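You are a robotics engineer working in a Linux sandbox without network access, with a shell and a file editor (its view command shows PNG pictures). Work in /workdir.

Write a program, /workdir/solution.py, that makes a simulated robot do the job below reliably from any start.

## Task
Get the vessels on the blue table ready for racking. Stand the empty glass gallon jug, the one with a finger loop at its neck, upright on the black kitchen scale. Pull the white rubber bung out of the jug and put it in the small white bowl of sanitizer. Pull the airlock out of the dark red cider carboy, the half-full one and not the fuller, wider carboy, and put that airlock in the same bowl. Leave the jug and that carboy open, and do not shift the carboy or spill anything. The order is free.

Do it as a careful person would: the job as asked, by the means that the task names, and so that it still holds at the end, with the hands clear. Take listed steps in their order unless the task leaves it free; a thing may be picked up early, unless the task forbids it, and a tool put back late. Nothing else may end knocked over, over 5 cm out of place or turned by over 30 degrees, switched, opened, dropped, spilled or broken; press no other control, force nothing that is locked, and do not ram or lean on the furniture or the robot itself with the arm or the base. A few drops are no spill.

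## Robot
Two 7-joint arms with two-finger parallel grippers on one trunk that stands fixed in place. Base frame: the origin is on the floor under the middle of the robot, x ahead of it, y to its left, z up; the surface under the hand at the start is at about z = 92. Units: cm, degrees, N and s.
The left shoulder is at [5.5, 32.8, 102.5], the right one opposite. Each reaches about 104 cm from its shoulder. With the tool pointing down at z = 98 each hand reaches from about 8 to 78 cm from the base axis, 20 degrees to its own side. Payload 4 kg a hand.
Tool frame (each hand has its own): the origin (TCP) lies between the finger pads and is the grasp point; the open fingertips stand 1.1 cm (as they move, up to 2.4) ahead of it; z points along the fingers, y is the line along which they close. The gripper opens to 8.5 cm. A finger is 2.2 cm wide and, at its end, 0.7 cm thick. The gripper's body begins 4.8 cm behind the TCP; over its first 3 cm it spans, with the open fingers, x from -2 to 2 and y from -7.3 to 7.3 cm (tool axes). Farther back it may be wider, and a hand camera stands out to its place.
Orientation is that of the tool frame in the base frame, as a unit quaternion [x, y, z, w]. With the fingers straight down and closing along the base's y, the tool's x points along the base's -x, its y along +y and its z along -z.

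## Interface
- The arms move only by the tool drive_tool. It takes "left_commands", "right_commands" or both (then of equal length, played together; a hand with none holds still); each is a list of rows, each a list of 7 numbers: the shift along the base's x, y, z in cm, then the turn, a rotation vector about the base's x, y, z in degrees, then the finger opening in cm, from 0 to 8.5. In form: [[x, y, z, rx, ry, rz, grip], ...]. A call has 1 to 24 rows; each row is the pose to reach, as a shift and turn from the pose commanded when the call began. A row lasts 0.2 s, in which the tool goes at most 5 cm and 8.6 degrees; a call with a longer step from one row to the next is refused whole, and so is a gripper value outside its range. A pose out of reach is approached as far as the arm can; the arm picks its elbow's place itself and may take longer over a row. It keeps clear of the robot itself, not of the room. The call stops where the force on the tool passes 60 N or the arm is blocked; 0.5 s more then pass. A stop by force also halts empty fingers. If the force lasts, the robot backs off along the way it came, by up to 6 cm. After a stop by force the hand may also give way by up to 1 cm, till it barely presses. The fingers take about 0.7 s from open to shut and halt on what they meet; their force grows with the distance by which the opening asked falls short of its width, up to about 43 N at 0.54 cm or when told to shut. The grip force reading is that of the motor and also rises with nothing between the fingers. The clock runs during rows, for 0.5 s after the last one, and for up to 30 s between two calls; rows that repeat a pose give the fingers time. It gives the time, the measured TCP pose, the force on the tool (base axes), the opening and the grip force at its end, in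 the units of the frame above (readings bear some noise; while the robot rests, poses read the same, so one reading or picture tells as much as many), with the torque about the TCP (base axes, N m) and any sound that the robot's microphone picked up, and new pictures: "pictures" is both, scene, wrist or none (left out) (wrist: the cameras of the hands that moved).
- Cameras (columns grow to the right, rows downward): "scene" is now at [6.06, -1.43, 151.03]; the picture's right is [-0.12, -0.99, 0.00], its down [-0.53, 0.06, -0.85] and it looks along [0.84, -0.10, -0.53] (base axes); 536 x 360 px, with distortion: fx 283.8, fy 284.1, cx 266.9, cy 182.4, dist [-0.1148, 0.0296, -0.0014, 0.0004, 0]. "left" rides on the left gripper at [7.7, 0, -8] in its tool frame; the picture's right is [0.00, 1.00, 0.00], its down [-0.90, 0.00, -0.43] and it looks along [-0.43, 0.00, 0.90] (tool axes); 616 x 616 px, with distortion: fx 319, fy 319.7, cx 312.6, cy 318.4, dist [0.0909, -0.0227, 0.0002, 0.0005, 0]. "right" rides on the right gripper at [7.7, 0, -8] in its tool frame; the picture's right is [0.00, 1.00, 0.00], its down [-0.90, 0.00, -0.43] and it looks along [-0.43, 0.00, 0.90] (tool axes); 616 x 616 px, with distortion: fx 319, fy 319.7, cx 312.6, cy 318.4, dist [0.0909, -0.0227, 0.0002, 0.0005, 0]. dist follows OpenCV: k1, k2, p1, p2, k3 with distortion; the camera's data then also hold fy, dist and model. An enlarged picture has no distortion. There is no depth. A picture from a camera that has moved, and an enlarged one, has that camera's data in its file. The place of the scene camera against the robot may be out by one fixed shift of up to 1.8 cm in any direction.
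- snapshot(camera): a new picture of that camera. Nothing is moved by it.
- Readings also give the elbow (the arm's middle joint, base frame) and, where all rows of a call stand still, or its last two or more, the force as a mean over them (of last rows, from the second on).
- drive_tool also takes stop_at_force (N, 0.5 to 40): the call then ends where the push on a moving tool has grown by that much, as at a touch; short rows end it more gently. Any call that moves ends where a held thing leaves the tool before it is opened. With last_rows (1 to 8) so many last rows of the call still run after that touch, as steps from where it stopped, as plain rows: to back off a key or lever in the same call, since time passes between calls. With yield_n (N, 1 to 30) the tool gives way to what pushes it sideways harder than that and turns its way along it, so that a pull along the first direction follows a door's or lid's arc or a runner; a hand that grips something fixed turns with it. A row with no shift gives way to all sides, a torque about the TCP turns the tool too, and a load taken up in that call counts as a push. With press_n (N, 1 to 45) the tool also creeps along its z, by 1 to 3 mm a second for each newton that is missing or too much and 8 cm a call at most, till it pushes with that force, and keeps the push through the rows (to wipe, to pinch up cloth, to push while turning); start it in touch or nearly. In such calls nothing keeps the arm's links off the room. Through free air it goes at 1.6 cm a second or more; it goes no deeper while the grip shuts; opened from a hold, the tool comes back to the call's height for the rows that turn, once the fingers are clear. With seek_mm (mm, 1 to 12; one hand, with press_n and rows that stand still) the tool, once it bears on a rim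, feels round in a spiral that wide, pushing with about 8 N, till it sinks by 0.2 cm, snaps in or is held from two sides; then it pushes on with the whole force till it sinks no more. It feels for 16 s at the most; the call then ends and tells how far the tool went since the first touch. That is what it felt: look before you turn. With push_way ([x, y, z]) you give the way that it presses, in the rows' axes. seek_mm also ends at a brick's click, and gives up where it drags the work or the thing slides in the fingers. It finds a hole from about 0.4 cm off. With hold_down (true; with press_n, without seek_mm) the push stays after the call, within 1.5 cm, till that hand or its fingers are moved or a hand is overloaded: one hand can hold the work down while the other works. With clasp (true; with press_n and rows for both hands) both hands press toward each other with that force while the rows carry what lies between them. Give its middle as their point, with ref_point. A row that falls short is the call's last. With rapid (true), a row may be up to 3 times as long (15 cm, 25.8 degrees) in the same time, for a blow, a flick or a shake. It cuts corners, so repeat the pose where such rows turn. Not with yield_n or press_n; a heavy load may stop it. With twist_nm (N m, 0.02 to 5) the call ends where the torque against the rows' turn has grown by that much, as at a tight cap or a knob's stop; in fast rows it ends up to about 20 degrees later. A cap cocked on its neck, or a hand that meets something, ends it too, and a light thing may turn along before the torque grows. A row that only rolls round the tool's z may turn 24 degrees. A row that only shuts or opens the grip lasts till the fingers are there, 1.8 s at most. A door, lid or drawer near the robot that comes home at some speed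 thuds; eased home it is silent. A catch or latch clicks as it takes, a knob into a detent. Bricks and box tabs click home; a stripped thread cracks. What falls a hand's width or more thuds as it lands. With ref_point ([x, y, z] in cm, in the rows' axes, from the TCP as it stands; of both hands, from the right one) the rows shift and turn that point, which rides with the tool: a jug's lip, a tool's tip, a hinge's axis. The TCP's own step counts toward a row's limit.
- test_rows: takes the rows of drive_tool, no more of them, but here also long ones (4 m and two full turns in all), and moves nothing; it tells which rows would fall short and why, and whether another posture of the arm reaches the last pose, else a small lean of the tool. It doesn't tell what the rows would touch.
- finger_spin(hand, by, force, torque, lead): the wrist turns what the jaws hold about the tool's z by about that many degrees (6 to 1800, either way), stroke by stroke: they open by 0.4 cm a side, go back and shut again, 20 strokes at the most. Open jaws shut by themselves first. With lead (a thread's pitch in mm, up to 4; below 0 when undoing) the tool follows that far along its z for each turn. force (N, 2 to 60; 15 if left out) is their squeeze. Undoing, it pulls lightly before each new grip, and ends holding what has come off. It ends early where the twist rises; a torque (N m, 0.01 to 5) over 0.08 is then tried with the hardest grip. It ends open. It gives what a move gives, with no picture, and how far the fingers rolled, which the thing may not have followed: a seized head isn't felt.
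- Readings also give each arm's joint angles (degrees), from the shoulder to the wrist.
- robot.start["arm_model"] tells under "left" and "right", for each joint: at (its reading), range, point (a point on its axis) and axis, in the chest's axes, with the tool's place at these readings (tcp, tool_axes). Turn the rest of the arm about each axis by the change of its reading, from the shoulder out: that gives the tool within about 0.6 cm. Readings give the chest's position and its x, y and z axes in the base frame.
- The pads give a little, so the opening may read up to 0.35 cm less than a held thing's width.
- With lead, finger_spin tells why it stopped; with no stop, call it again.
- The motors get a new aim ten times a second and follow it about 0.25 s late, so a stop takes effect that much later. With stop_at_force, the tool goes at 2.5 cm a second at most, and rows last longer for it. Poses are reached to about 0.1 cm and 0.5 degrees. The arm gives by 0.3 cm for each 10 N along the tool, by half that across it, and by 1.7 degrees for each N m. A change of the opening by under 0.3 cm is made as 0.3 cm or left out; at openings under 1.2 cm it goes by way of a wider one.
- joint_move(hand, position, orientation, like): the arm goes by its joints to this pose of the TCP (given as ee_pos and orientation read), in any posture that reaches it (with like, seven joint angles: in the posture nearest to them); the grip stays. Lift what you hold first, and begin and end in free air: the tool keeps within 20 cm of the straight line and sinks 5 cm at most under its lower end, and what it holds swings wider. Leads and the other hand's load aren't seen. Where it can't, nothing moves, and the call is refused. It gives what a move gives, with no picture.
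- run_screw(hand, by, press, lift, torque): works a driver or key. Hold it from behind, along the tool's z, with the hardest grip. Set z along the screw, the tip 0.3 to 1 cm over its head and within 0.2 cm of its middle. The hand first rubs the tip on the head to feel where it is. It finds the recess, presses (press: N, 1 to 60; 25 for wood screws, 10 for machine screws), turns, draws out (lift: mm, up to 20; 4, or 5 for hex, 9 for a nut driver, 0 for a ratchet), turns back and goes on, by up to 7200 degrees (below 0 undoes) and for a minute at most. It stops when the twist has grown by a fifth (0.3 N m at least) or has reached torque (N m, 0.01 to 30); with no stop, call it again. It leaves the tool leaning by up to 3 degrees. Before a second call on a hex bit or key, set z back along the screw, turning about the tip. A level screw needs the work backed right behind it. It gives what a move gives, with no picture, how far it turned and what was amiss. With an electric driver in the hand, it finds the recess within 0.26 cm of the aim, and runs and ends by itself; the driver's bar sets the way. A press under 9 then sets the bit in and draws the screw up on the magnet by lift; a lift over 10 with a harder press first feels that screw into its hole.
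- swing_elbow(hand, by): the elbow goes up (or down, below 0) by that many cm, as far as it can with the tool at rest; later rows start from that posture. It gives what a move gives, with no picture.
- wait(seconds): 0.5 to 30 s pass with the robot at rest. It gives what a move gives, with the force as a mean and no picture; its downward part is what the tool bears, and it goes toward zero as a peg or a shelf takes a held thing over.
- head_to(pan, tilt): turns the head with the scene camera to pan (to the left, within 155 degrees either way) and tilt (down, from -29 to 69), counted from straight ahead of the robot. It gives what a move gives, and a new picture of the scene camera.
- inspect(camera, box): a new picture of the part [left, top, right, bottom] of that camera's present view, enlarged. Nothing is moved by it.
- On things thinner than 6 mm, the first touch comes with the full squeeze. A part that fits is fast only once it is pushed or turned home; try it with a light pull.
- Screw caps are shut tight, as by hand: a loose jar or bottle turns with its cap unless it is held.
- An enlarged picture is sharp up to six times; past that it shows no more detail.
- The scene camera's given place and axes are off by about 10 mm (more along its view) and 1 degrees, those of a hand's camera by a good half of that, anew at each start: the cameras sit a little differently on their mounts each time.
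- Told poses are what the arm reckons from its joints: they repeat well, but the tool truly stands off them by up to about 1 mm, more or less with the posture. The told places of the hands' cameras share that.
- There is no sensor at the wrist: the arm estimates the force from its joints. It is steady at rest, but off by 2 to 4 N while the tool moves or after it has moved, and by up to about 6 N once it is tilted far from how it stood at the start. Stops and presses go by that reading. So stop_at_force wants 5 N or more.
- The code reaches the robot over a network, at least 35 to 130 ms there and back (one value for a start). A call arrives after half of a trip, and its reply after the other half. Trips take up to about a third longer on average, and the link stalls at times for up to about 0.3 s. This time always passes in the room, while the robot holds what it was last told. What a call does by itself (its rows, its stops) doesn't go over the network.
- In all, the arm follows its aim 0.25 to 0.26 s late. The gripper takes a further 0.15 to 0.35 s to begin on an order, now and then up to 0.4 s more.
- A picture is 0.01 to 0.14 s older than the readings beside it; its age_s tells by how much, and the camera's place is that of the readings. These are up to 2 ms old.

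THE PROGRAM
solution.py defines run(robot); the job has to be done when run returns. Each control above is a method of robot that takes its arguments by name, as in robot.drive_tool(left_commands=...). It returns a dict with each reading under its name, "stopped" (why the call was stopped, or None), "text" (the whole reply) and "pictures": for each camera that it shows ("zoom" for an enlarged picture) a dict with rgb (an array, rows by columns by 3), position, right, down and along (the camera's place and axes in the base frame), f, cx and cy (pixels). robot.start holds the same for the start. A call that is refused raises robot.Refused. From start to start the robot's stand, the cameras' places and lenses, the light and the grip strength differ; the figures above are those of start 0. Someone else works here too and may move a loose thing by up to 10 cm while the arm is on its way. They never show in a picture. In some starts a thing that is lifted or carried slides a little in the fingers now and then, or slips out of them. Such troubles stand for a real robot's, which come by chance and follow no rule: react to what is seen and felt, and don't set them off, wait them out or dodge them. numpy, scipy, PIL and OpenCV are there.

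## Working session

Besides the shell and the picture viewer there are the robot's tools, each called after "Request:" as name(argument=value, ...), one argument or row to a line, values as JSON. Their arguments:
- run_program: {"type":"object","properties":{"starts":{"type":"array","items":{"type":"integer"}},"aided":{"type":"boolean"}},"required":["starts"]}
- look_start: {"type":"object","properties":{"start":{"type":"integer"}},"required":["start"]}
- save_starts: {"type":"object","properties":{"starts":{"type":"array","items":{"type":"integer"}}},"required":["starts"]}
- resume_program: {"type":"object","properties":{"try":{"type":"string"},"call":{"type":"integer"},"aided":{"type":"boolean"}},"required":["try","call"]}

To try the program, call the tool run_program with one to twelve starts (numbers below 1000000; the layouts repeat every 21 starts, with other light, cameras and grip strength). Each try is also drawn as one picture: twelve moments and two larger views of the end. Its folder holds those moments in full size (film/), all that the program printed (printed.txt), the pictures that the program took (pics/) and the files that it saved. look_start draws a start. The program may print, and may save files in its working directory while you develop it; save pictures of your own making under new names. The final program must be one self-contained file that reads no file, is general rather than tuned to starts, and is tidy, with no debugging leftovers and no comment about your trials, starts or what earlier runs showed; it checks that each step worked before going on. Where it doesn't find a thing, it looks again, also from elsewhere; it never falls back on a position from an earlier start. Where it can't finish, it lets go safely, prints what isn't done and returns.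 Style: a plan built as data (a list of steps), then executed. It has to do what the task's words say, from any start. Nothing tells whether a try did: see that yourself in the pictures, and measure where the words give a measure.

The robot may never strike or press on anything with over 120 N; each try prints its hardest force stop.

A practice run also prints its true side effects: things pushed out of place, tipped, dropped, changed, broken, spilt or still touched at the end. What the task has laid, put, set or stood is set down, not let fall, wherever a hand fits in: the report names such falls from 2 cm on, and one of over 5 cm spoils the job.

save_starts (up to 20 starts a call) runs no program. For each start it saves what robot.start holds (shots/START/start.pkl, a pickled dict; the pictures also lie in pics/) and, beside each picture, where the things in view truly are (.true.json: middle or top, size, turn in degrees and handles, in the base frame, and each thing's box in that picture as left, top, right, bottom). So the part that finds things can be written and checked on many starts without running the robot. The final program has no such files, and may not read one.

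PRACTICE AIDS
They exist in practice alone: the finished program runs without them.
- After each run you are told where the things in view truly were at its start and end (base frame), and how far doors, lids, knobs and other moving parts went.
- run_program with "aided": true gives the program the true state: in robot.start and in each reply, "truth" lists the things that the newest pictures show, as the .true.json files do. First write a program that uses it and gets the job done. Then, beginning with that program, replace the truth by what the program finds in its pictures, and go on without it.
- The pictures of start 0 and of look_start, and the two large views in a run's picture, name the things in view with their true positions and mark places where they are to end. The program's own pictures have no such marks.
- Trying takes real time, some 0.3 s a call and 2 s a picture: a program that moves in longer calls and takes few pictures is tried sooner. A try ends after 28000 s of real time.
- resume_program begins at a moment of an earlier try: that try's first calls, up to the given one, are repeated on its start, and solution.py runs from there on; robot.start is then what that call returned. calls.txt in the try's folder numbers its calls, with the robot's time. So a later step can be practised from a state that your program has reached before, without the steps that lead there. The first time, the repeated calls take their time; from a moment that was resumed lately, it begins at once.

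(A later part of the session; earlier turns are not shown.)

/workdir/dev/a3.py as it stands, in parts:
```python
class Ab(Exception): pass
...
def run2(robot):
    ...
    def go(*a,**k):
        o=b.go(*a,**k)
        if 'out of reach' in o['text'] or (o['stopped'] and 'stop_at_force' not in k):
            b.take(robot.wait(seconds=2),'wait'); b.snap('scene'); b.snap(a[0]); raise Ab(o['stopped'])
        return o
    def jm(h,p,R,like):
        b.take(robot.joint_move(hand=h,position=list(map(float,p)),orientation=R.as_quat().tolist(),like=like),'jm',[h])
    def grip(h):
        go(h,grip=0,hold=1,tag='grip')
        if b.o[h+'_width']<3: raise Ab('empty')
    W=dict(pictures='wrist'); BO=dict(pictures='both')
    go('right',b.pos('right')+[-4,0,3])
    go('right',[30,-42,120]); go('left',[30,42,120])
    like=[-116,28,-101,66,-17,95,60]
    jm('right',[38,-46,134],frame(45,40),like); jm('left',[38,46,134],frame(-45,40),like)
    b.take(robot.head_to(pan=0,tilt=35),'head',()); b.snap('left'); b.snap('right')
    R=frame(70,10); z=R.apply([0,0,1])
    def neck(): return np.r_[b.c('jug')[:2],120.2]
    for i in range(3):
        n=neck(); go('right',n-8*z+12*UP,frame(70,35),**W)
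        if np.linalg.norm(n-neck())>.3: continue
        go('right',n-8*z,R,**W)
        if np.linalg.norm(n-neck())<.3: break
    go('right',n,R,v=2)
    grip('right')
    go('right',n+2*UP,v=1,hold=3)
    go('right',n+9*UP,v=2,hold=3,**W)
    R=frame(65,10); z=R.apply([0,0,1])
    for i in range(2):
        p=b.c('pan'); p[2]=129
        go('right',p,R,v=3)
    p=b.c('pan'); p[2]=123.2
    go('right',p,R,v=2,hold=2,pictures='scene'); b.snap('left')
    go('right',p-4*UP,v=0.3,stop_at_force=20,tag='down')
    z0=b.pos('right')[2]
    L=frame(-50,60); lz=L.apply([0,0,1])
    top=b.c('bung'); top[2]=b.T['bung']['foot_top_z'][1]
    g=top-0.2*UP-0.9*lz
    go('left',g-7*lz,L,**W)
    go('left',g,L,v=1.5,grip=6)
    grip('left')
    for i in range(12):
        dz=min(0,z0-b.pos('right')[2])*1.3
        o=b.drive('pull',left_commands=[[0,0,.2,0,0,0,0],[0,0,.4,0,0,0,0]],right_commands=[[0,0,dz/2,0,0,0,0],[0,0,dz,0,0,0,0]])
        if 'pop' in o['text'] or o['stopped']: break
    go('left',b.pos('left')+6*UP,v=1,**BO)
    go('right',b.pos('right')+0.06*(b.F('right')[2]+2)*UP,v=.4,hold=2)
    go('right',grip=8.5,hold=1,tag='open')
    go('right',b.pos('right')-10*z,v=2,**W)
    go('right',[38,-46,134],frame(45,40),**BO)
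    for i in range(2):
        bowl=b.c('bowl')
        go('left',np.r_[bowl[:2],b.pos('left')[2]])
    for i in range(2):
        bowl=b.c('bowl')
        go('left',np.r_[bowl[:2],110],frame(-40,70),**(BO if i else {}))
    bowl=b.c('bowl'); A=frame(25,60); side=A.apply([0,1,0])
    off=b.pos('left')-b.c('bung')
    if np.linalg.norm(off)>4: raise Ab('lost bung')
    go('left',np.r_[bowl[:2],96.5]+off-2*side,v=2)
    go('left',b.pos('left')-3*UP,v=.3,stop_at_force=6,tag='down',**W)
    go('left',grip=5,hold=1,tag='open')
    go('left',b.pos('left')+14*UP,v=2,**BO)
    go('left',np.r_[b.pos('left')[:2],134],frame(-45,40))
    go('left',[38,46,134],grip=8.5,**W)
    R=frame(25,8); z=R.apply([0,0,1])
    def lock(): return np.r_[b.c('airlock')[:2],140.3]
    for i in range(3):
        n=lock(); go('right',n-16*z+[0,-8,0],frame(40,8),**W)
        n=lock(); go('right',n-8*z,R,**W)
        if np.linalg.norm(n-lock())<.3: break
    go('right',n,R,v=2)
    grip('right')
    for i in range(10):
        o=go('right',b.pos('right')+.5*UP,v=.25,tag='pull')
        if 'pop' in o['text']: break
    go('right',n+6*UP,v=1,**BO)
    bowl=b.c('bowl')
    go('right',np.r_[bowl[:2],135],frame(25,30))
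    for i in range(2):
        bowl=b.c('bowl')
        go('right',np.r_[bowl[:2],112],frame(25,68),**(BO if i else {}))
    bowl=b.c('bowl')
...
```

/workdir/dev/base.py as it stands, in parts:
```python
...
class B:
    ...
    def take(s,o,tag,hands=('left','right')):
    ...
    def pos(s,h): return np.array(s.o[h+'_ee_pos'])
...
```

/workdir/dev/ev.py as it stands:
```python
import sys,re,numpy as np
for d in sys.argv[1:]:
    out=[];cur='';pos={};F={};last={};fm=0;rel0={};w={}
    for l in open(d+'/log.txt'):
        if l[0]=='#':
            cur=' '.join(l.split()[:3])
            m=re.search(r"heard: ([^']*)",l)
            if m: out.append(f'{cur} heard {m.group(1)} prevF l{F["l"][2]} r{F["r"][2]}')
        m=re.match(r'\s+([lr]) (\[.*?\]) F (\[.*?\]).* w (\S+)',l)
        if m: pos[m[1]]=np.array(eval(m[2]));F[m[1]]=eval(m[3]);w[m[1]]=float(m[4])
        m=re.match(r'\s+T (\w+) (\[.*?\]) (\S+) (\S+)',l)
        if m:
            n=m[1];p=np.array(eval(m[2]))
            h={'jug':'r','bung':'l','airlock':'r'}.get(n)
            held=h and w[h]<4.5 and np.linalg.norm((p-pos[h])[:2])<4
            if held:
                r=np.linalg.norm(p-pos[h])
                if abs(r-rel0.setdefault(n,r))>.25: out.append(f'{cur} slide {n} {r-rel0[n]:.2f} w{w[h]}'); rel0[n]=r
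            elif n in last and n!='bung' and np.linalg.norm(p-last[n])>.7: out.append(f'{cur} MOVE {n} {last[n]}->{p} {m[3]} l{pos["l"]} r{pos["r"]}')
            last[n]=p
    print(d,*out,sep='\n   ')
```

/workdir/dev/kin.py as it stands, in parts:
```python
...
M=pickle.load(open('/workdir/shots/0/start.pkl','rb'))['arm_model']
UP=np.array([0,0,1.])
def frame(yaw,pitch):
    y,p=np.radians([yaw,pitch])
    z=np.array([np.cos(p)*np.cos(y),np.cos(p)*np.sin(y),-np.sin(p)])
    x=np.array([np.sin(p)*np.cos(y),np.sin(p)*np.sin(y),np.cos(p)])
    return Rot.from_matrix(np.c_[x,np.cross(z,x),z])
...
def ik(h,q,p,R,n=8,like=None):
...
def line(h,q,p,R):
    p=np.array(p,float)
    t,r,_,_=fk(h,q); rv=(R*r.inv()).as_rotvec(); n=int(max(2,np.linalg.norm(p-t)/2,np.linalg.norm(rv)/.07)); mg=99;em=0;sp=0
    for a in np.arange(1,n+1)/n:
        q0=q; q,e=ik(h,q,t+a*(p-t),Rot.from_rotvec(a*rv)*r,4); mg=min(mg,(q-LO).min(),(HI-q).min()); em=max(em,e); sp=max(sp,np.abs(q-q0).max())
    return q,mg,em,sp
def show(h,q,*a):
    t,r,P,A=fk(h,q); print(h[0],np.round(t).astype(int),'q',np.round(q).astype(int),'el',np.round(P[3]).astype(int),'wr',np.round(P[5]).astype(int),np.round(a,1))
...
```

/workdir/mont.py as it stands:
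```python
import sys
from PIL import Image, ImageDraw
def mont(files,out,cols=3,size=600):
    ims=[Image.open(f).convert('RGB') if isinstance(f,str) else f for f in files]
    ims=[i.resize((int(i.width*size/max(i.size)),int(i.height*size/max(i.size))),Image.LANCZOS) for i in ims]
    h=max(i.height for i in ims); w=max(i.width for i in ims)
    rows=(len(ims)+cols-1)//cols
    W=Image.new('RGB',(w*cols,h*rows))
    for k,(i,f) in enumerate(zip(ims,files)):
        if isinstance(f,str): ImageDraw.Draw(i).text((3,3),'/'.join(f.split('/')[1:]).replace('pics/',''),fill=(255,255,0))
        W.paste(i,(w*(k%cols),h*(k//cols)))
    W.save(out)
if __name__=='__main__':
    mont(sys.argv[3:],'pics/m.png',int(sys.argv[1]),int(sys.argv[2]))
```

View /workdir/pics/m.png

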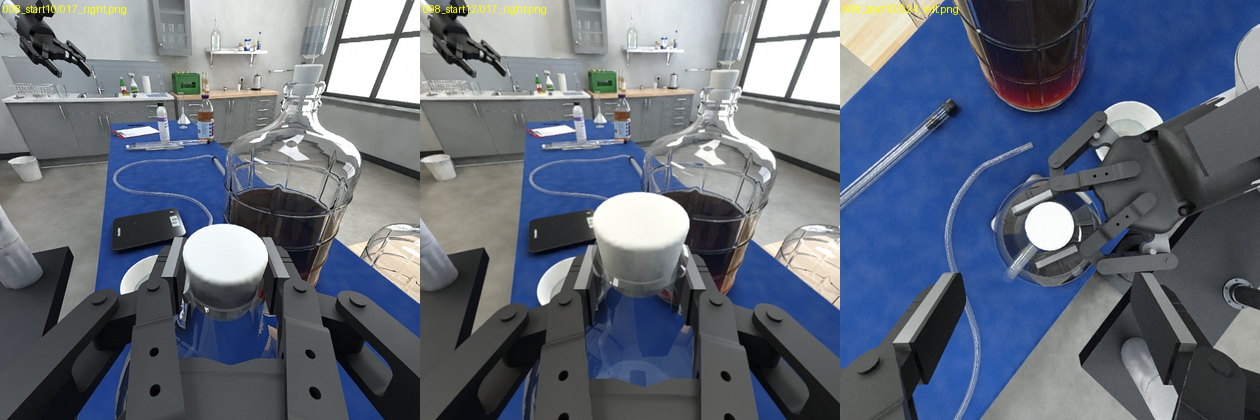

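```bash
cd /workdir; d=runs/008_start10/pics; python3 mont.py 4 400 $d/009_left.png $d/010_right.png $d/011_right.png $d/022_left.png $d/037_right.png $d/043_left.png $d/048_left.png $d/052_right.png $d/053_right.png $d/058_right.png $d/061_right.png $d/066_right.png
```

```text
(no output)
```

View /workdir/pics/m.png

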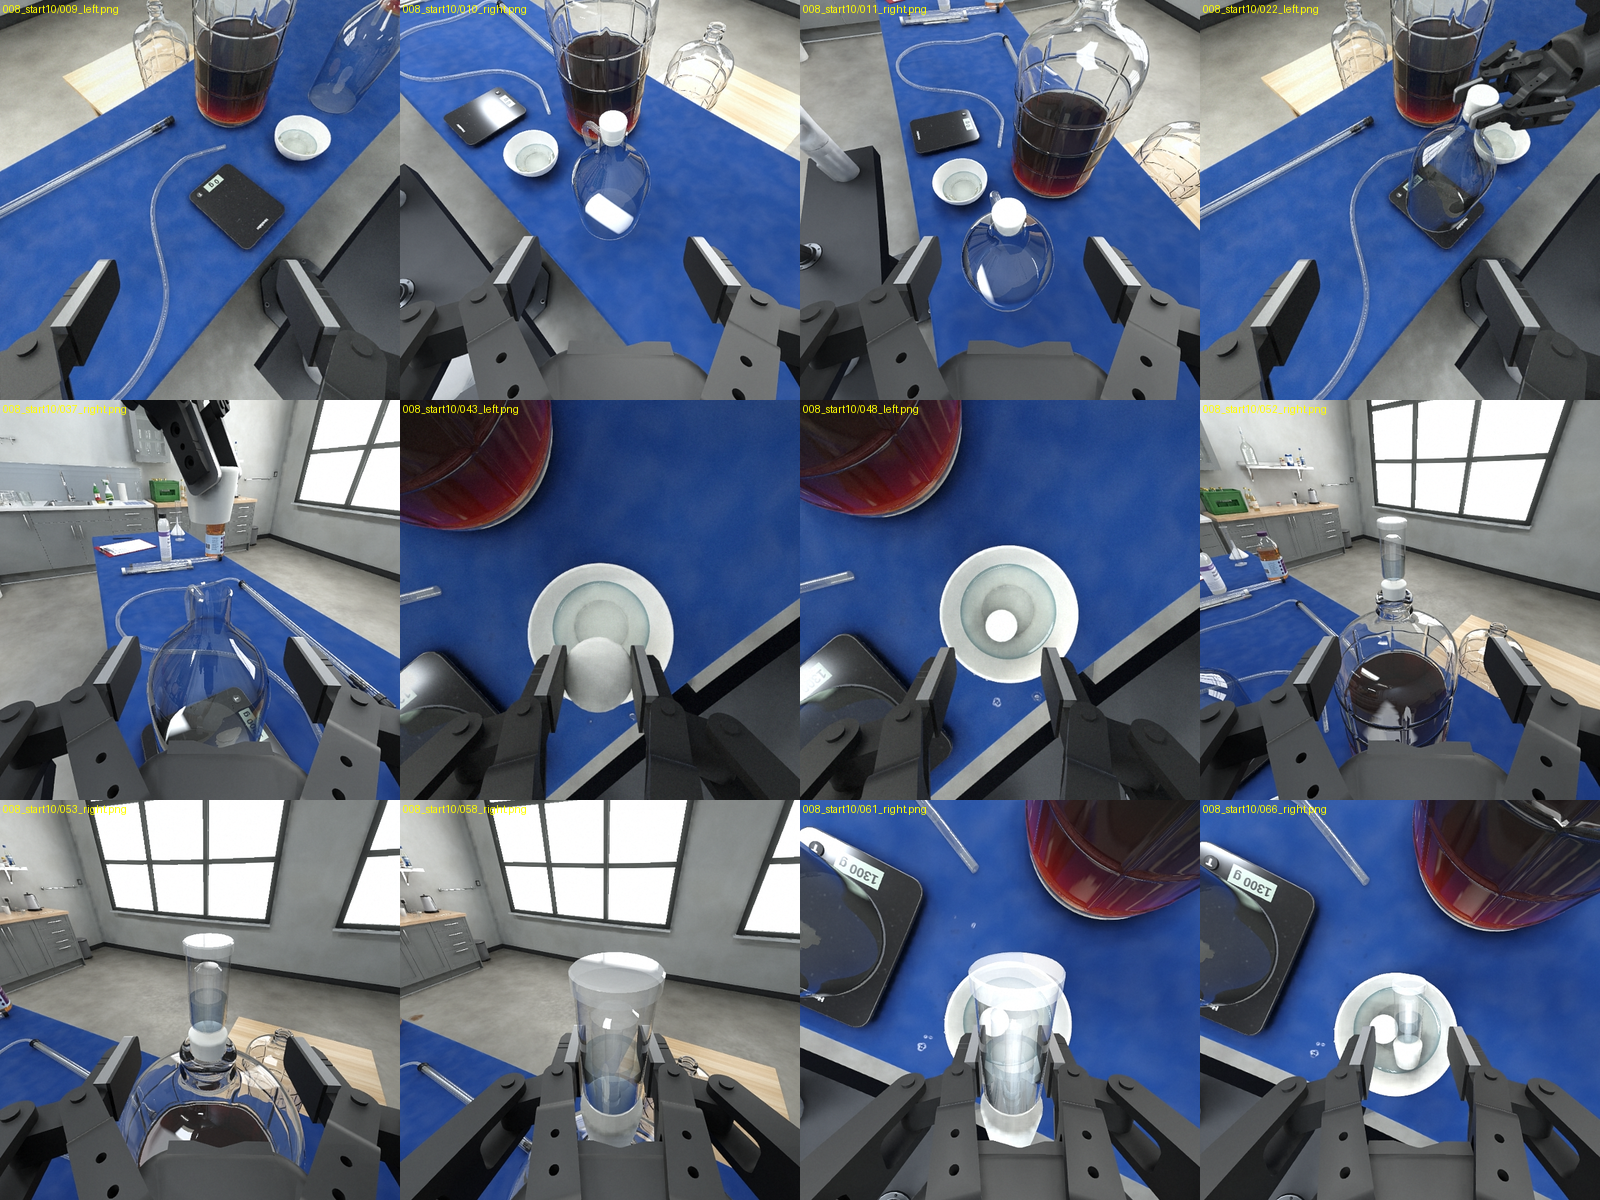

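```bash
cd /workdir
cat > dev/c1.py <<'E'
import pickle,numpy as np,cv2,sys
from PIL import Image
sys.path.insert(0,'/workdir'); from mont import mont
from scipy.spatial.transform import Rotation as Rot
A=[];ims=[];S=[]
for s in range(20):
    d=pickle.load(open(f'/workdir/shots/{s}/start.pkl','rb'))
    p=d['pictures']['scene']; S.append([*p['position'],p['f'],*p['dist'],p['model']=='radial',*p['rgb'].shape[:2]])
    for h in('left','right'):
        p=d['pictures'][h]; R=Rot.from_quat(d[h+'_orientation']); t=np.array(d[h+'_ee_pos'])
        A.append([*R.inv().apply(p['position']-t),*R.inv().apply(p['along']),p['f'],p['dist'][0],p['model']=='radial',*p['rgb'].shape[:2]])
        if s in (0,3,6,10,14,16):
            K=np.array([[p['f'],0,p['cx']],[0,p['fy'],p['cy']],[0,0,1]]); C=np.array([p['right'],p['down'],p['along']])
            im=p['rgb'].copy()
            for sg in(-1,1):
                P=np.array([[1.1,4.25*sg,1.1],[-1.1,4.25*sg,1.1],[-1.1,4.25*sg,-2.65],[1.1,4.25*sg,-2.65],[1.1,4.95*sg,-2.65],[1.1,4.95*sg,1.1]])
                uv=cv2.projectPoints((R.apply(P)+t-p['position'])@C.T,np.zeros(3),np.zeros(3),K,p['dist'])[0]
                cv2.polylines(im,[np.round(uv).astype(int)],True,(255,0,0),1)
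            ims.append(Image.fromarray(im[300:]))
np.set_printoptions(precision=2,suppress=True,linewidth=200)
for X in (np.array(A),np.array(S)): print(X.min(0),X.max(0),sep='\n')
mont(ims,'/workdir/pics/m.png',3,520)
E
python3 dev/c1.py
```

```text
[  7.55  -0.12  -8.08  -0.43  -0.     0.9  319.     0.09   1.   616.   616.  ]
[  7.85   0.14  -7.76  -0.43   0.     0.9  319.     0.09   1.   616.   616.  ]
[  5.77  -2.64 150.84 229.9   -0.11   0.03  -0.     0.     0.     1.   360.   536.  ]
[  6.43   0.69 151.92 312.4   -0.11   0.03  -0.     0.     0.     1.   360.   536.  ]
```

View /workdir/pics/m.png

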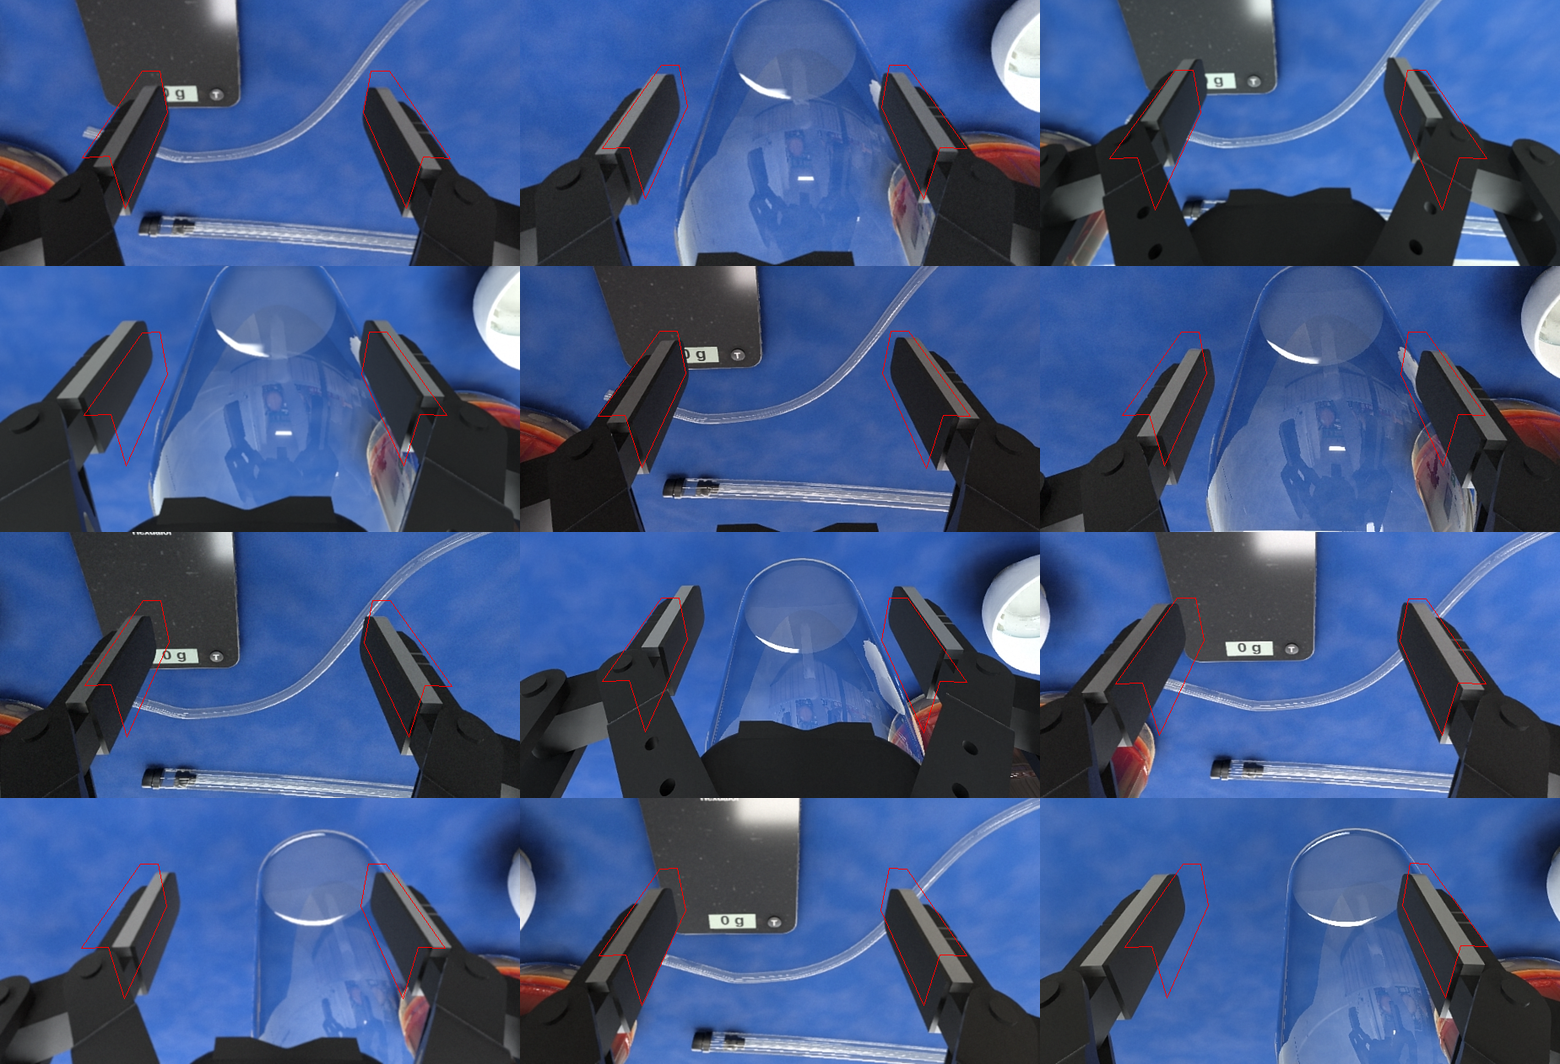

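```bash
cd /workdir/dev; cat > k3.py <<'E'
from kin import *
for h,s in (('right',-1),):
  for tl in (115,125):
    q,*a=line(h,M[h]['at'],[32,33.5*s,120],frame(180,90)); show(h,q,*a)
    q0,*a=line(h,q,[36,36*s,133],frame(180,tl)); show(h,q0,*a)
    like=[-90,35,-95,60,-15,100,60]
    q1,e=ik(h,like,np.array([45,48*s,134]),frame(-s*40,35),40,like)
    for a in np.linspace(0,1,5): show(h,q0+a*(q1-q0))
E
python3 k3.py
python3 - <<'E'
s=open('a3.py').read()
a=s.index("    go('right',b.pos('right')+[-4,0,3])"); e=s.index("    b.take(robot.head_to")
s=s[:a]+"""    like=[-90,35,-95,60,-15,100,60]
    for h,sg in (('right',-1),('left',1)):
        go(h,b.pos(h)+[-5,0,7]); go(h,[36,36*sg,133],frame(180,125))
        jm(h,[45,48*sg,134],frame(-40*sg,35),like)
"""+s[e:]
s=s.replace("120.2]","119.3]").replace("n+9*UP","n+11*UP").replace("p[2]=129","p[2]=130.3").replace("p[2]=123.2","p[2]=125.2").replace("p-4*UP,v=0.3","p-6*UP,v=0.4")
s=s.replace("[38,-46,134],frame(45,40)","[45,-48,134],frame(40,35)").replace("[38,46,134],grip","[45,48,134],frame(-40,35),grip")
s=s.replace("for i in range(10):\n        o=go('right',b.pos('right')+.5*UP,v=.25,tag='pull')","for i in range(1):\n        o=go('right',b.pos('right')+1.5*UP,v=.25,tag='pull')")
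s=s.replace("tag='down',**W","tag='down'").replace("v=2,**W)\n    go('right',[45,-48,134],frame(40,35),**BO)","v=2)\n    go('right',[45,-48,134],frame(40,35))").replace("(BO if i else {})","(W if i else {})").replace("v=1,**BO","v=1,**W").replace("v=2,**BO","v=2,**W")
open('a4.py','w').write(s)
E
cd ..; cat dev/base.py dev/a4.py > solution.py
```

```text
r [ 32 -33 120] q [ -95  -21  -58   83  -18  107 -147] el [  6 -18 142] wr [ 32 -34 151] [9.5 0.  4.7]
r [ 36 -36 133] q [ -87  -19  -35   68  -32  108 -144] el [  5 -19 142] wr [ 23 -36 161] [8.5 0.  4.7]
r [ 36 -36 133] q [ -87  -19  -35   68  -32  108 -144] el [  5 -19 142] wr [ 23 -36 161] []
r [ 40 -40 131] q [-91  -7 -50  67 -28 102 -94] el [  5 -28 144] wr [ 28 -45 158] []
r [ 43 -43 129] q [-96   6 -65  67 -24  96 -44] el [  5 -36 144] wr [ 30 -52 156] []
r [ 45 -45 130] q [-101   18  -79   66  -19   90    7] el [  3 -45 143] wr [ 29 -58 153] []
r [ 45 -48 134] q [-106   30  -94   66  -15   85   57] el [ -1 -53 139] wr [ 26 -64 152] []
r [ 32 -33 120] q [ -95  -21  -58   83  -18  107 -147] el [  6 -18 142] wr [ 32 -34 151] [9.5 0.  4.7]
r [ 36 -36 133] q [ -81  -25  -22   78  -39  101 -137] el [  3 -15 141] wr [ 18 -36 158] [10.   0.   5.9]
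r [ 36 -36 133] q [ -81  -25  -22   78  -39  101 -137] el [  3 -15 141] wr [ 18 -36 158] []
r [ 41 -40 129] q [-87 -11 -40  75 -33  97 -89] el [  5 -25 144] wr [ 26 -44 156] []
r [ 44 -43 127] q [-93   3 -58  72 -27  93 -40] el [  5 -34 145] wr [ 30 -51 154] []
r [ 46 -45 129] q [-99  16 -76  69 -21  89   8] el [  3 -44 143] wr [ 30 -58 152] []
r [ 45 -48 134] q [-106   30  -94   66  -15   85   57] el [ -1 -53 139] wr [ 26 -64 152] []
```

Request:
run_program(
  starts=[13],
  aided=true,
)

```text
start 13: the program ran to its end; ended at 127 s after 57 calls; force stops 0; side effects: none; picture: runs/009_start13/film.png
truly, at the start (base frame, cm): gallon jug with bung middle [53.0, -27.0, 107.2], turned 90.0 degrees; kitchen scale pan top [47.2, 27.0, 93.8], turned 90.0 degrees; red cider carboy middle [76.7, -0.9, 113.4], turned 94.0 degrees; airlock middle [76.7, -0.9, 139.6], turned 94.0 degrees; weighing bowl middle [49.0, 0.0, 95.4], turned 90.0 degrees; rubber bung middle [53.0, -27.0, 122.9], turned 90.0 degrees; kitchen scale middle [49.0, 27.0, 92.9], turned 90.0 degrees; kitchen scale tare button middle [57.6, 32.5, 93.9], slid to -0.0 (shut 0.0, open 0.2); hose end middle [66.7, 17.7, 92.6], turned 155.0 degrees; clear hose middle [56.6, 64.1, 92.6]
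truly, at the end (base frame, cm): gallon jug with bung middle [47.2, 27.0, 109.0], turned 89.0 degrees; kitchen scale pan top [47.2, 27.0, 93.8], turned 90.0 degrees; red cider carboy middle [76.7, -0.9, 113.4], turned 94.0 degrees; airlock middle [50.5, -0.9, 97.9], turned 106.0 degrees; weighing bowl middle [49.0, 0.0, 95.4], turned 90.0 degrees; kitchen scale tare button middle [57.6, 32.5, 93.9], slid to -0.0 (shut 0.0, open 0.2)
truly, parts that move: kitchen scale tare button slides from 0 (shut) to 2 (open) mm: -0 at the start, -0 to -0 on the way, -0 at the end
```

```bash
cd /workdir; ./sl runs/009_start13 | sed -E 's/ q \[.*//' | awk '/^#12 /{p=1} /^#18 /{p=0} p' | grep -v 'T bung' | cut -c1-100; sed -i 's/frame(180,125)/frame(180,117)/' dev/a4.py; cat dev/base.py dev/a4.py > solution.py
```

```text
#12 t=35.1 go  []
     r [52.98,-27.02,119.3] F [-1.6,1.9,3.3] w 8.51 0.1
#13 t=37.4 grip  []
     r [52.92,-27.02,119.53] F [-3.6,3.0,6.3] w 4.88 35.9
#14 t=39.5 go  []
     r [53.01,-27.06,121.07] F [-2.5,3.3,-10.8] w 4.32 35.4
      T jug [53.1,-27.1,108.1] 92.0 0 [92.8,123.4]
#15 t=41.7 go  []
     r [53.01,-26.96,130.28] F [-1.6,3.5,-9.4] w 4.32 34.9
      T jug [53.1,-27.0,117.3] 92.0 0 [102.0,132.6]
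#16 t=46.9 go  []
     r [47.14,27.12,130.37] F [-2.9,2.5,-11.3] w 4.32 35.0
      T jug [47.1,27.2,117.4] 87.0 1 [102.0,132.7]
#17 t=47.7 go  []
     r [47.24,26.94,130.37] F [-2.6,2.1,-11.2] w 4.32 34.4
      T jug [47.3,27.0,117.4] 87.0 0 [102.1,132.6]
```

Request:
run_program(
  starts=[14,15,16,17,18,19,20,21,22,23,24,25],
  aided=true,
)

```text
start 14: the program ran to its end; ended at 128 s after 56 calls; force stops 0; side effects: none; picture: runs/010_start14/film.png
truly, at the start (base frame, cm): gallon jug with bung middle [53.0, -27.0, 107.2], turned 90.0 degrees; kitchen scale pan top [47.2, 27.0, 93.8], turned 90.0 degrees; red cider carboy middle [76.7, -0.9, 113.4], turned 94.0 degrees; airlock middle [76.7, -0.9, 139.6], turned 94.0 degrees; weighing bowl middle [49.0, 0.0, 95.4], turned 90.0 degrees; rubber bung middle [53.0, -27.0, 122.9], turned 90.0 degrees; kitchen scale middle [49.0, 27.0, 92.9], turned 90.0 degrees; kitchen scale tare button middle [57.6, 32.5, 93.9], slid to -0.0 (shut 0.0, open 0.2); hose end middle [66.7, 17.7, 92.6], turned 155.0 degrees; clear hose middle [56.6, 64.1, 92.6]
truly, at the end (base frame, cm): gallon jug with bung middle [46.8, 27.0, 109.0], turned 88.0 degrees; kitchen scale pan top [47.2, 27.0, 93.8], turned 90.0 degrees; red cider carboy middle [76.7, -0.9, 113.4], turned 94.0 degrees; airlock middle [50.6, -1.0, 97.9], turned 108.0 degrees; weighing bowl middle [49.0, 0.0, 95.4], turned 90.0 degrees; kitchen scale tare button middle [57.6, 32.5, 93.9], slid to -0.0 (shut 0.0, open 0.2)
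truly, parts that move: kitchen scale tare button slides from 0 (shut) to 2 (open) mm: -0 at the start, -0 to -0 on the way, -0 at the end

start 15: the program ran to its end; ended at 40 s after 17 calls; force stops 0; side effects: jug bung is still touched; picture: runs/010_start15/film.png
truly, at the start (base frame, cm): gallon jug with bung middle [53.0, -27.0, 107.2], turned 90.0 degrees; kitchen scale pan top [47.2, 27.0, 93.8], turned 90.0 degrees; red cider carboy middle [76.7, -0.9, 113.4], turned 94.0 degrees; airlock middle [76.7, -0.9, 139.6], turned 94.0 degrees; weighing bowl middle [49.0, 0.0, 95.4], turned 90.0 degrees; rubber bung middle [53.0, -27.0, 122.9], turned 90.0 degrees; kitchen scale middle [49.0, 27.0, 92.9], turned 90.0 degrees; kitchen scale tare button middle [57.6, 32.5, 93.9], slid to -0.0 (shut 0.0, open 0.2); hose end middle [66.7, 17.7, 92.6], turned 155.0 degrees; clear hose middle [56.6, 64.1, 92.6]
truly, at the end (base frame, cm): gallon jug with bung middle [53.2, -27.0, 107.3], turned 92.0 degrees; kitchen scale pan top [47.2, 27.0, 93.8], turned 90.0 degrees; red cider carboy middle [76.7, -0.9, 113.4], turned 94.0 degrees; airlock middle [76.7, -0.9, 139.6], turned 94.0 degrees; weighing bowl middle [49.0, 0.0, 95.4], turned 90.0 degrees; rubber bung middle [53.1, -26.9, 122.9], turned 92.0 degrees; kitchen scale tare button middle [57.6, 32.5, 93.9], slid to -0.0 (shut 0.0, open 0.2)
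truly, parts that move: kitchen scale tare button slides from 0 (shut) to 2 (open) mm: -0 at the start, -0 to -0 on the way, -0 at the end
ABORT stopped in row 4 (right hand): the held thing left the tool; the commanded pose is now the measured one

start 16: the program ran to its end; ended at 122 s after 56 calls; force stops 0; side effects: none; picture: runs/010_start16/film.png
truly, at the start (base frame, cm): gallon jug with bung middle [53.0, -27.0, 107.2], turned 90.0 degrees; kitchen scale pan top [47.2, 27.0, 93.8], turned 90.0 degrees; red cider carboy middle [76.7, -0.9, 113.4], turned 94.0 degrees; airlock middle [76.7, -0.9, 139.6], turned 94.0 degrees; weighing bowl middle [49.0, 0.0, 95.4], turned 90.0 degrees; rubber bung middle [53.0, -27.0, 122.9], turned 90.0 degrees; kitchen scale middle [49.0, 27.0, 92.9], turned 90.0 degrees; kitchen scale tare button middle [57.6, 32.5, 93.9], slid to -0.0 (shut 0.0, open 0.2); hose end middle [66.7, 17.7, 92.6], turned 155.0 degrees; clear hose middle [56.6, 64.1, 92.6]
truly, at the end (base frame, cm): gallon jug with bung middle [47.3, 26.9, 109.0], turned 87.0 degrees; kitchen scale pan top [47.2, 27.0, 93.8], turned 90.0 degrees; red cider carboy middle [76.7, -0.9, 113.4], turned 94.0 degrees; airlock middle [50.4, -0.9, 97.9], turned 103.0 degrees; weighing bowl middle [49.0, 0.0, 95.4], turned 90.0 degrees; kitchen scale tare button middle [57.6, 32.5, 93.9], slid to -0.0 (shut 0.0, open 0.2)
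truly, parts that move: kitchen scale tare button slides from 0 (shut) to 2 (open) mm: -0 at the start, -0 to -0 on the way, -0 at the end

start 17: the program ran to its end; ended at 125 s after 55 calls; force stops 0; side effects: none; picture: runs/010_start17/film.png
truly, at the start (base frame, cm): gallon jug with bung middle [53.0, -27.0, 107.2], turned 90.0 degrees; kitchen scale pan top [47.2, 27.0, 93.8], turned 90.0 degrees; red cider carboy middle [76.7, -0.9, 113.4], turned 94.0 degrees; airlock middle [76.7, -0.9, 139.6], turned 94.0 degrees; weighing bowl middle [49.0, 0.0, 95.4], turned 90.0 degrees; rubber bung middle [53.0, -27.0, 122.9], turned 90.0 degrees; kitchen scale middle [49.0, 27.0, 92.9], turned 90.0 degrees; kitchen scale tare button middle [57.6, 32.5, 93.9], slid to -0.0 (shut 0.0, open 0.2); hose end middle [66.7, 17.7, 92.6], turned 155.0 degrees; clear hose middle [56.6, 64.1, 92.6]
truly, at the end (base frame, cm): gallon jug with bung middle [47.0, 26.8, 109.0], turned 87.0 degrees; kitchen scale pan top [47.2, 27.0, 93.8], turned 90.0 degrees; red cider carboy middle [76.7, -0.9, 113.4], turned 94.0 degrees; airlock middle [50.7, -0.9, 97.8], turned 108.0 degrees; weighing bowl middle [49.0, 0.0, 95.4], turned 90.0 degrees; kitchen scale tare button middle [57.6, 32.5, 93.9], slid to -0.0 (shut 0.0, open 0.2)
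truly, parts that move: kitchen scale tare button slides from 0 (shut) to 2 (open) mm: -0 at the start, -0 to -0 on the way, -0 at the end

start 18: the program ran to its end; ended at 120 s after 56 calls; force stops 0; side effects: none; picture: runs/010_start18/film.png
truly, at the start (base frame, cm): gallon jug with bung middle [53.0, -27.0, 107.2], turned 90.0 degrees; kitchen scale pan top [47.2, 27.0, 93.8], turned 90.0 degrees; red cider carboy middle [76.7, -0.9, 113.4], turned 94.0 degrees; airlock middle [76.7, -0.9, 139.6], turned 94.0 degrees; weighing bowl middle [49.0, 0.0, 95.4], turned 90.0 degrees; rubber bung middle [53.0, -27.0, 122.9], turned 90.0 degrees; kitchen scale middle [49.0, 27.0, 92.9], turned 90.0 degrees; kitchen scale tare button middle [57.6, 32.5, 93.9], slid to -0.0 (shut 0.0, open 0.2); hose end middle [66.7, 17.7, 92.6], turned 155.0 degrees; clear hose middle [56.6, 64.1, 92.6]
truly, at the end (base frame, cm): gallon jug with bung middle [47.1, 27.0, 109.0], turned 88.0 degrees; kitchen scale pan top [47.2, 27.0, 93.8], turned 90.0 degrees; red cider carboy middle [76.7, -0.9, 113.4], turned 94.0 degrees; airlock middle [50.5, -0.9, 97.9], turned 110.0 degrees; weighing bowl middle [49.0, 0.0, 95.4], turned 90.0 degrees; kitchen scale tare button middle [57.6, 32.5, 93.9], slid to -0.0 (shut 0.0, open 0.2)
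truly, parts that move: kitchen scale tare button slides from 0 (shut) to 2 (open) mm: -0 at the start, -0 to -0 on the way, -0 at the end

start 19: the program ran to its end; ended at 125 s after 56 calls; force stops 0; side effects: none; picture: runs/010_start19/film.png
truly, at the start (base frame, cm): gallon jug with bung middle [53.0, -27.0, 107.2], turned 90.0 degrees; kitchen scale pan top [47.2, 27.0, 93.8], turned 90.0 degrees; red cider carboy middle [76.7, -0.9, 113.4], turned 94.0 degrees; airlock middle [76.7, -0.9, 139.6], turned 94.0 degrees; weighing bowl middle [49.0, 0.0, 95.4], turned 90.0 degrees; rubber bung middle [53.0, -27.0, 122.9], turned 90.0 degrees; kitchen scale middle [49.0, 27.0, 92.9], turned 90.0 degrees; kitchen scale tare button middle [57.6, 32.5, 93.9], slid to -0.0 (shut 0.0, open 0.2); hose end middle [66.7, 17.7, 92.6], turned 155.0 degrees; clear hose middle [56.6, 64.1, 92.6]
truly, at the end (base frame, cm): gallon jug with bung middle [46.9, 26.9, 109.0], turned 90.0 degrees; kitchen scale pan top [47.2, 27.0, 93.8], turned 90.0 degrees; red cider carboy middle [76.7, -0.9, 113.4], turned 94.0 degrees; airlock middle [50.5, -1.0, 98.0], turned 109.0 degrees; weighing bowl middle [49.0, 0.0, 95.4], turned 90.0 degrees; kitchen scale tare button middle [57.6, 32.5, 93.9], slid to -0.0 (shut 0.0, open 0.2)
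truly, parts that move: kitchen scale tare button slides from 0 (shut) to 2 (open) mm: -0 at the start, -0 to -0 on the way, -0 at the end

start 20: the program ran to its end; ended at 125 s after 56 calls; force stops 0; side effects: none; picture: runs/010_start20/film.png
truly, at the start (base frame, cm): gallon jug with bung middle [53.0, -27.0, 107.2], turned 90.0 degrees; kitchen scale pan top [47.2, 27.0, 93.8], turned 90.0 degrees; red cider carboy middle [76.7, -0.9, 113.4], turned 94.0 degrees; airlock middle [76.7, -0.9, 139.6], turned 94.0 degrees; weighing bowl middle [49.0, 0.0, 95.4], turned 90.0 degrees; rubber bung middle [53.0, -27.0, 122.9], turned 90.0 degrees; kitchen scale middle [49.0, 27.0, 92.9], turned 90.0 degrees; kitchen scale tare button middle [57.6, 32.5, 93.9], slid to -0.0 (shut 0.0, open 0.2); hose end middle [66.7, 17.7, 92.6], turned 155.0 degrees; clear hose middle [56.6, 64.1, 92.6]
truly, at the end (base frame, cm): gallon jug with bung middle [47.1, 27.0, 109.0], turned 87.0 degrees; kitchen scale pan top [47.2, 27.0, 93.8], turned 90.0 degrees; red cider carboy middle [76.7, -0.9, 113.4], turned 94.0 degrees; airlock middle [50.4, -0.9, 97.9], turned 106.0 degrees; weighing bowl middle [49.0, 0.0, 95.4], turned 90.0 degrees; kitchen scale tare button middle [57.6, 32.5, 93.9], slid to -0.0 (shut 0.0, open 0.2)
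truly, parts that move: kitchen scale tare button slides from 0 (shut) to 2 (open) mm: -0 at the start, -0 to -0 on the way, -0 at the end

start 21: the program ran to its end; ended at 121 s after 57 calls; force stops 0; side effects: none; picture: runs/010_start21/film.png
truly, at the start (base frame, cm): gallon jug with bung middle [48.0, -32.0, 107.2], turned 90.0 degrees; kitchen scale pan top [42.2, 22.0, 93.8], turned 90.0 degrees; red cider carboy middle [71.7, -5.9, 113.4], turned 94.0 degrees; airlock middle [71.7, -5.9, 139.6], turned 94.0 degrees; weighing bowl middle [44.0, -5.0, 95.4], turned 90.0 degrees; rubber bung middle [48.0, -32.0, 122.9], turned 90.0 degrees; kitchen scale middle [44.0, 22.0, 92.9], turned 90.0 degrees; kitchen scale tare button middle [52.6, 27.5, 93.9], slid to -0.0 (shut 0.0, open 0.2); clear hose middle [51.6, 59.1, 92.6]
truly, at the end (base frame, cm): gallon jug with bung middle [41.5, 22.0, 109.0], turned 89.0 degrees; kitchen scale pan top [42.2, 22.0, 93.8], turned 90.0 degrees; red cider carboy middle [71.7, -5.9, 113.4], turned 94.0 degrees; airlock middle [45.5, -5.9, 97.9], turned 104.0 degrees; weighing bowl middle [44.0, -5.0, 95.4], turned 90.0 degrees; clear hose middle [51.6, 59.1, 92.6]
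truly, parts that move: kitchen scale tare button slides from 0 (shut) to 2 (open) mm: -0 at the start, -0 to -0 on the way, -0 at the end

start 22: the program ran to its end; ended at 119 s after 56 calls; force stops 0; side effects: none; picture: runs/010_start22/film.png
truly, at the start (base frame, cm): gallon jug with bung middle [53.0, -32.0, 107.2], turned 90.0 degrees; kitchen scale pan top [47.2, 22.0, 93.8], turned 90.0 degrees; red cider carboy middle [76.7, -5.9, 113.4], turned 94.0 degrees; airlock middle [76.7, -5.9, 139.6], turned 94.0 degrees; weighing bowl middle [49.0, -5.0, 95.4], turned 90.0 degrees; rubber bung middle [53.0, -32.0, 122.9], turned 90.0 degrees; kitchen scale middle [49.0, 22.0, 92.9], turned 90.0 degrees; kitchen scale tare button middle [57.6, 27.5, 93.9], slid to -0.0 (shut 0.0, open 0.2); clear hose middle [56.6, 59.1, 92.6]
truly, at the end (base frame, cm): gallon jug with bung middle [47.0, 22.0, 109.0], turned 88.0 degrees; kitchen scale pan top [47.2, 22.0, 93.8], turned 90.0 degrees; red cider carboy middle [76.7, -5.9, 113.4], turned 94.0 degrees; airlock middle [50.7, -6.1, 98.0], turned 117.0 degrees; weighing bowl middle [49.0, -5.0, 95.4], turned 90.0 degrees; clear hose middle [56.6, 59.1, 92.6]
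truly, parts that move: kitchen scale tare button slides from 0 (shut) to 2 (open) mm: -0 at the start, -0 to -0 on the way, -0 at the end

start 23: the program ran to its end; ended at 128 s after 56 calls; force stops 0; side effects: none; picture: runs/010_start23/film.png
truly, at the start (base frame, cm): gallon jug with bung middle [53.0, -27.0, 107.2], turned 90.0 degrees; kitchen scale pan top [47.2, 27.0, 93.8], turned 90.0 degrees; red cider carboy middle [76.7, -0.9, 113.4], turned 94.0 degrees; airlock middle [76.7, -0.9, 139.6], turned 94.0 degrees; weighing bowl middle [49.0, 0.0, 95.4], turned 90.0 degrees; rubber bung middle [53.0, -27.0, 122.9], turned 90.0 degrees; kitchen scale middle [49.0, 27.0, 92.9], turned 90.0 degrees; kitchen scale tare button middle [57.6, 32.5, 93.9], slid to -0.0 (shut 0.0, open 0.2); hose end middle [66.7, 17.7, 92.6], turned 155.0 degrees; clear hose middle [56.6, 64.1, 92.6]
truly, at the end (base frame, cm): gallon jug with bung middle [46.8, 27.0, 109.0], turned 89.0 degrees; kitchen scale pan top [47.2, 27.0, 93.8], turned 90.0 degrees; red cider carboy middle [76.7, -0.9, 113.4], turned 94.0 degrees; airlock middle [50.5, -0.9, 97.9], turned 105.0 degrees; weighing bowl middle [49.0, 0.0, 95.4], turned 90.0 degrees; kitchen scale tare button middle [57.6, 32.5, 93.9], slid to -0.0 (shut 0.0, open 0.2)
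truly, parts that move: kitchen scale tare button slides from 0 (shut) to 2 (open) mm: -0 at the start, -0 to -0 on the way, -0 at the end

start 24: the program ran to its end; ended at 121 s after 56 calls; force stops 0; side effects: none; picture: runs/010_start24/film.png
truly, at the start (base frame, cm): gallon jug with bung middle [48.0, -32.0, 107.2], turned 90.0 degrees; kitchen scale pan top [42.2, 22.0, 93.8], turned 90.0 degrees; red cider carboy middle [71.7, -5.9, 113.4], turned 94.0 degrees; airlock middle [71.7, -5.9, 139.6], turned 94.0 degrees; weighing bowl middle [44.0, -5.0, 95.4], turned 90.0 degrees; rubber bung middle [48.0, -32.0, 122.9], turned 90.0 degrees; kitchen scale middle [44.0, 22.0, 92.9], turned 90.0 degrees; kitchen scale tare button middle [52.6, 27.5, 93.9], slid to -0.0 (shut 0.0, open 0.2); clear hose middle [51.6, 59.1, 92.6]; hose end middle [61.7, 12.7, 92.6], turned 155.0 degrees
truly, at the end (base frame, cm): gallon jug with bung middle [41.8, 22.1, 109.0], turned 88.0 degrees; kitchen scale pan top [42.2, 22.0, 93.8], turned 90.0 degrees; red cider carboy middle [71.7, -5.9, 113.4], turned 94.0 degrees; airlock middle [45.5, -5.9, 97.9], turned 104.0 degrees; weighing bowl middle [44.0, -5.0, 95.4], turned 90.0 degrees; clear hose middle [51.6, 59.1, 92.6]
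truly, parts that move: kitchen scale tare button slides from 0 (shut) to 2 (open) mm: -0 at the start, -0 to -0 on the way, -0 at the end

start 25: the program ran to its end; ended at 123 s after 56 calls; force stops 0; side effects: none; picture: runs/010_start25/film.png
truly, at the start (base frame, cm): gallon jug with bung middle [53.0, -32.0, 107.2], turned 90.0 degrees; kitchen scale pan top [47.2, 22.0, 93.8], turned 90.0 degrees; red cider carboy middle [76.7, -5.9, 113.4], turned 94.0 degrees; airlock middle [76.7, -5.9, 139.6], turned 94.0 degrees; weighing bowl middle [49.0, -5.0, 95.4], turned 90.0 degrees; rubber bung middle [53.0, -32.0, 122.9], turned 90.0 degrees; kitchen scale middle [49.0, 22.0, 92.9], turned 90.0 degrees; kitchen scale tare button middle [57.6, 27.5, 93.9], slid to -0.0 (shut 0.0, open 0.2); clear hose middle [56.6, 59.1, 92.6]
truly, at the end (base frame, cm): gallon jug with bung middle [47.0, 22.0, 109.0], turned 90.0 degrees; kitchen scale pan top [47.2, 22.0, 93.8], turned 90.0 degrees; red cider carboy middle [76.7, -5.9, 113.4], turned 94.0 degrees; airlock middle [50.5, -5.9, 97.9], turned 105.0 degrees; weighing bowl middle [49.0, -5.0, 95.4], turned 90.0 degrees; clear hose middle [56.6, 59.1, 92.6]
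truly, parts that move: kitchen scale tare button slides from 0 (shut) to 2 (open) mm: -0 at the start, -0 to -0 on the way, -0 at the end
```

```bash
cd /workdir; python3 dev/ev.py runs/009* runs/010* | grep -v 'prevF l-\?[0-9]\.[0-9] '
```

```text
runs/009_start13
   #28 t=64.0 pull heard pop prevF l-30.6 r19.5
runs/010_start14
   #27 t=62.5 pull heard pop prevF l-22.0 r7.4
runs/010_start15
runs/010_start16
   #27 t=60.4 pull heard pop prevF l-23.5 r7.2
runs/010_start17
   #26 t=60.8 pull heard pop prevF l-16.6 r1.4
   #53 t=119.2 open MOVE airlock [50.3 -1.  98.4]->[50.7 -0.9 97.8] 108.0 l[ 45.04  47.88 134.07] r[50.76 -0.81 98.69]
runs/010_start18
   #27 t=59.2 pull heard pop prevF l-22.5 r9.4
runs/010_start19
   #26 t=59.7 pull slide jug -0.40 w4.28
   #27 t=60.9 pull heard pop prevF l-19.1 r5.4
   #54 t=118.6 open MOVE airlock [50.3 -1.1 98.7]->[50.5 -1.  98. ] 109.0 l[ 44.97  48.02 134.03] r[50.78 -0.74 98.95]
runs/010_start20
   #27 t=62.7 pull heard pop prevF l-24.1 r8.0
runs/010_start21
   #28 t=61.1 pull heard pop prevF l-22.7 r9.7
runs/010_start22
   #27 t=60.4 pull heard pop prevF l-24.5 r11.0
   #53 t=112.3 down slide airlock -0.36 w3.45
   #54 t=113.8 open MOVE airlock [50.7 -6.  98.8]->[50.7 -6.1 98. ] 117.0 l[ 45.    47.9  133.99] r[50.81 -5.81 99.05]
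runs/010_start23
   #27 t=61.3 pull heard pop prevF l-23.0 r9.6
runs/010_start24
   #27 t=59.9 pull heard pop prevF l-17.1 r9.2
runs/010_start25
   #27 t=61.8 pull heard pop prevF l-25.0 r7.2
```

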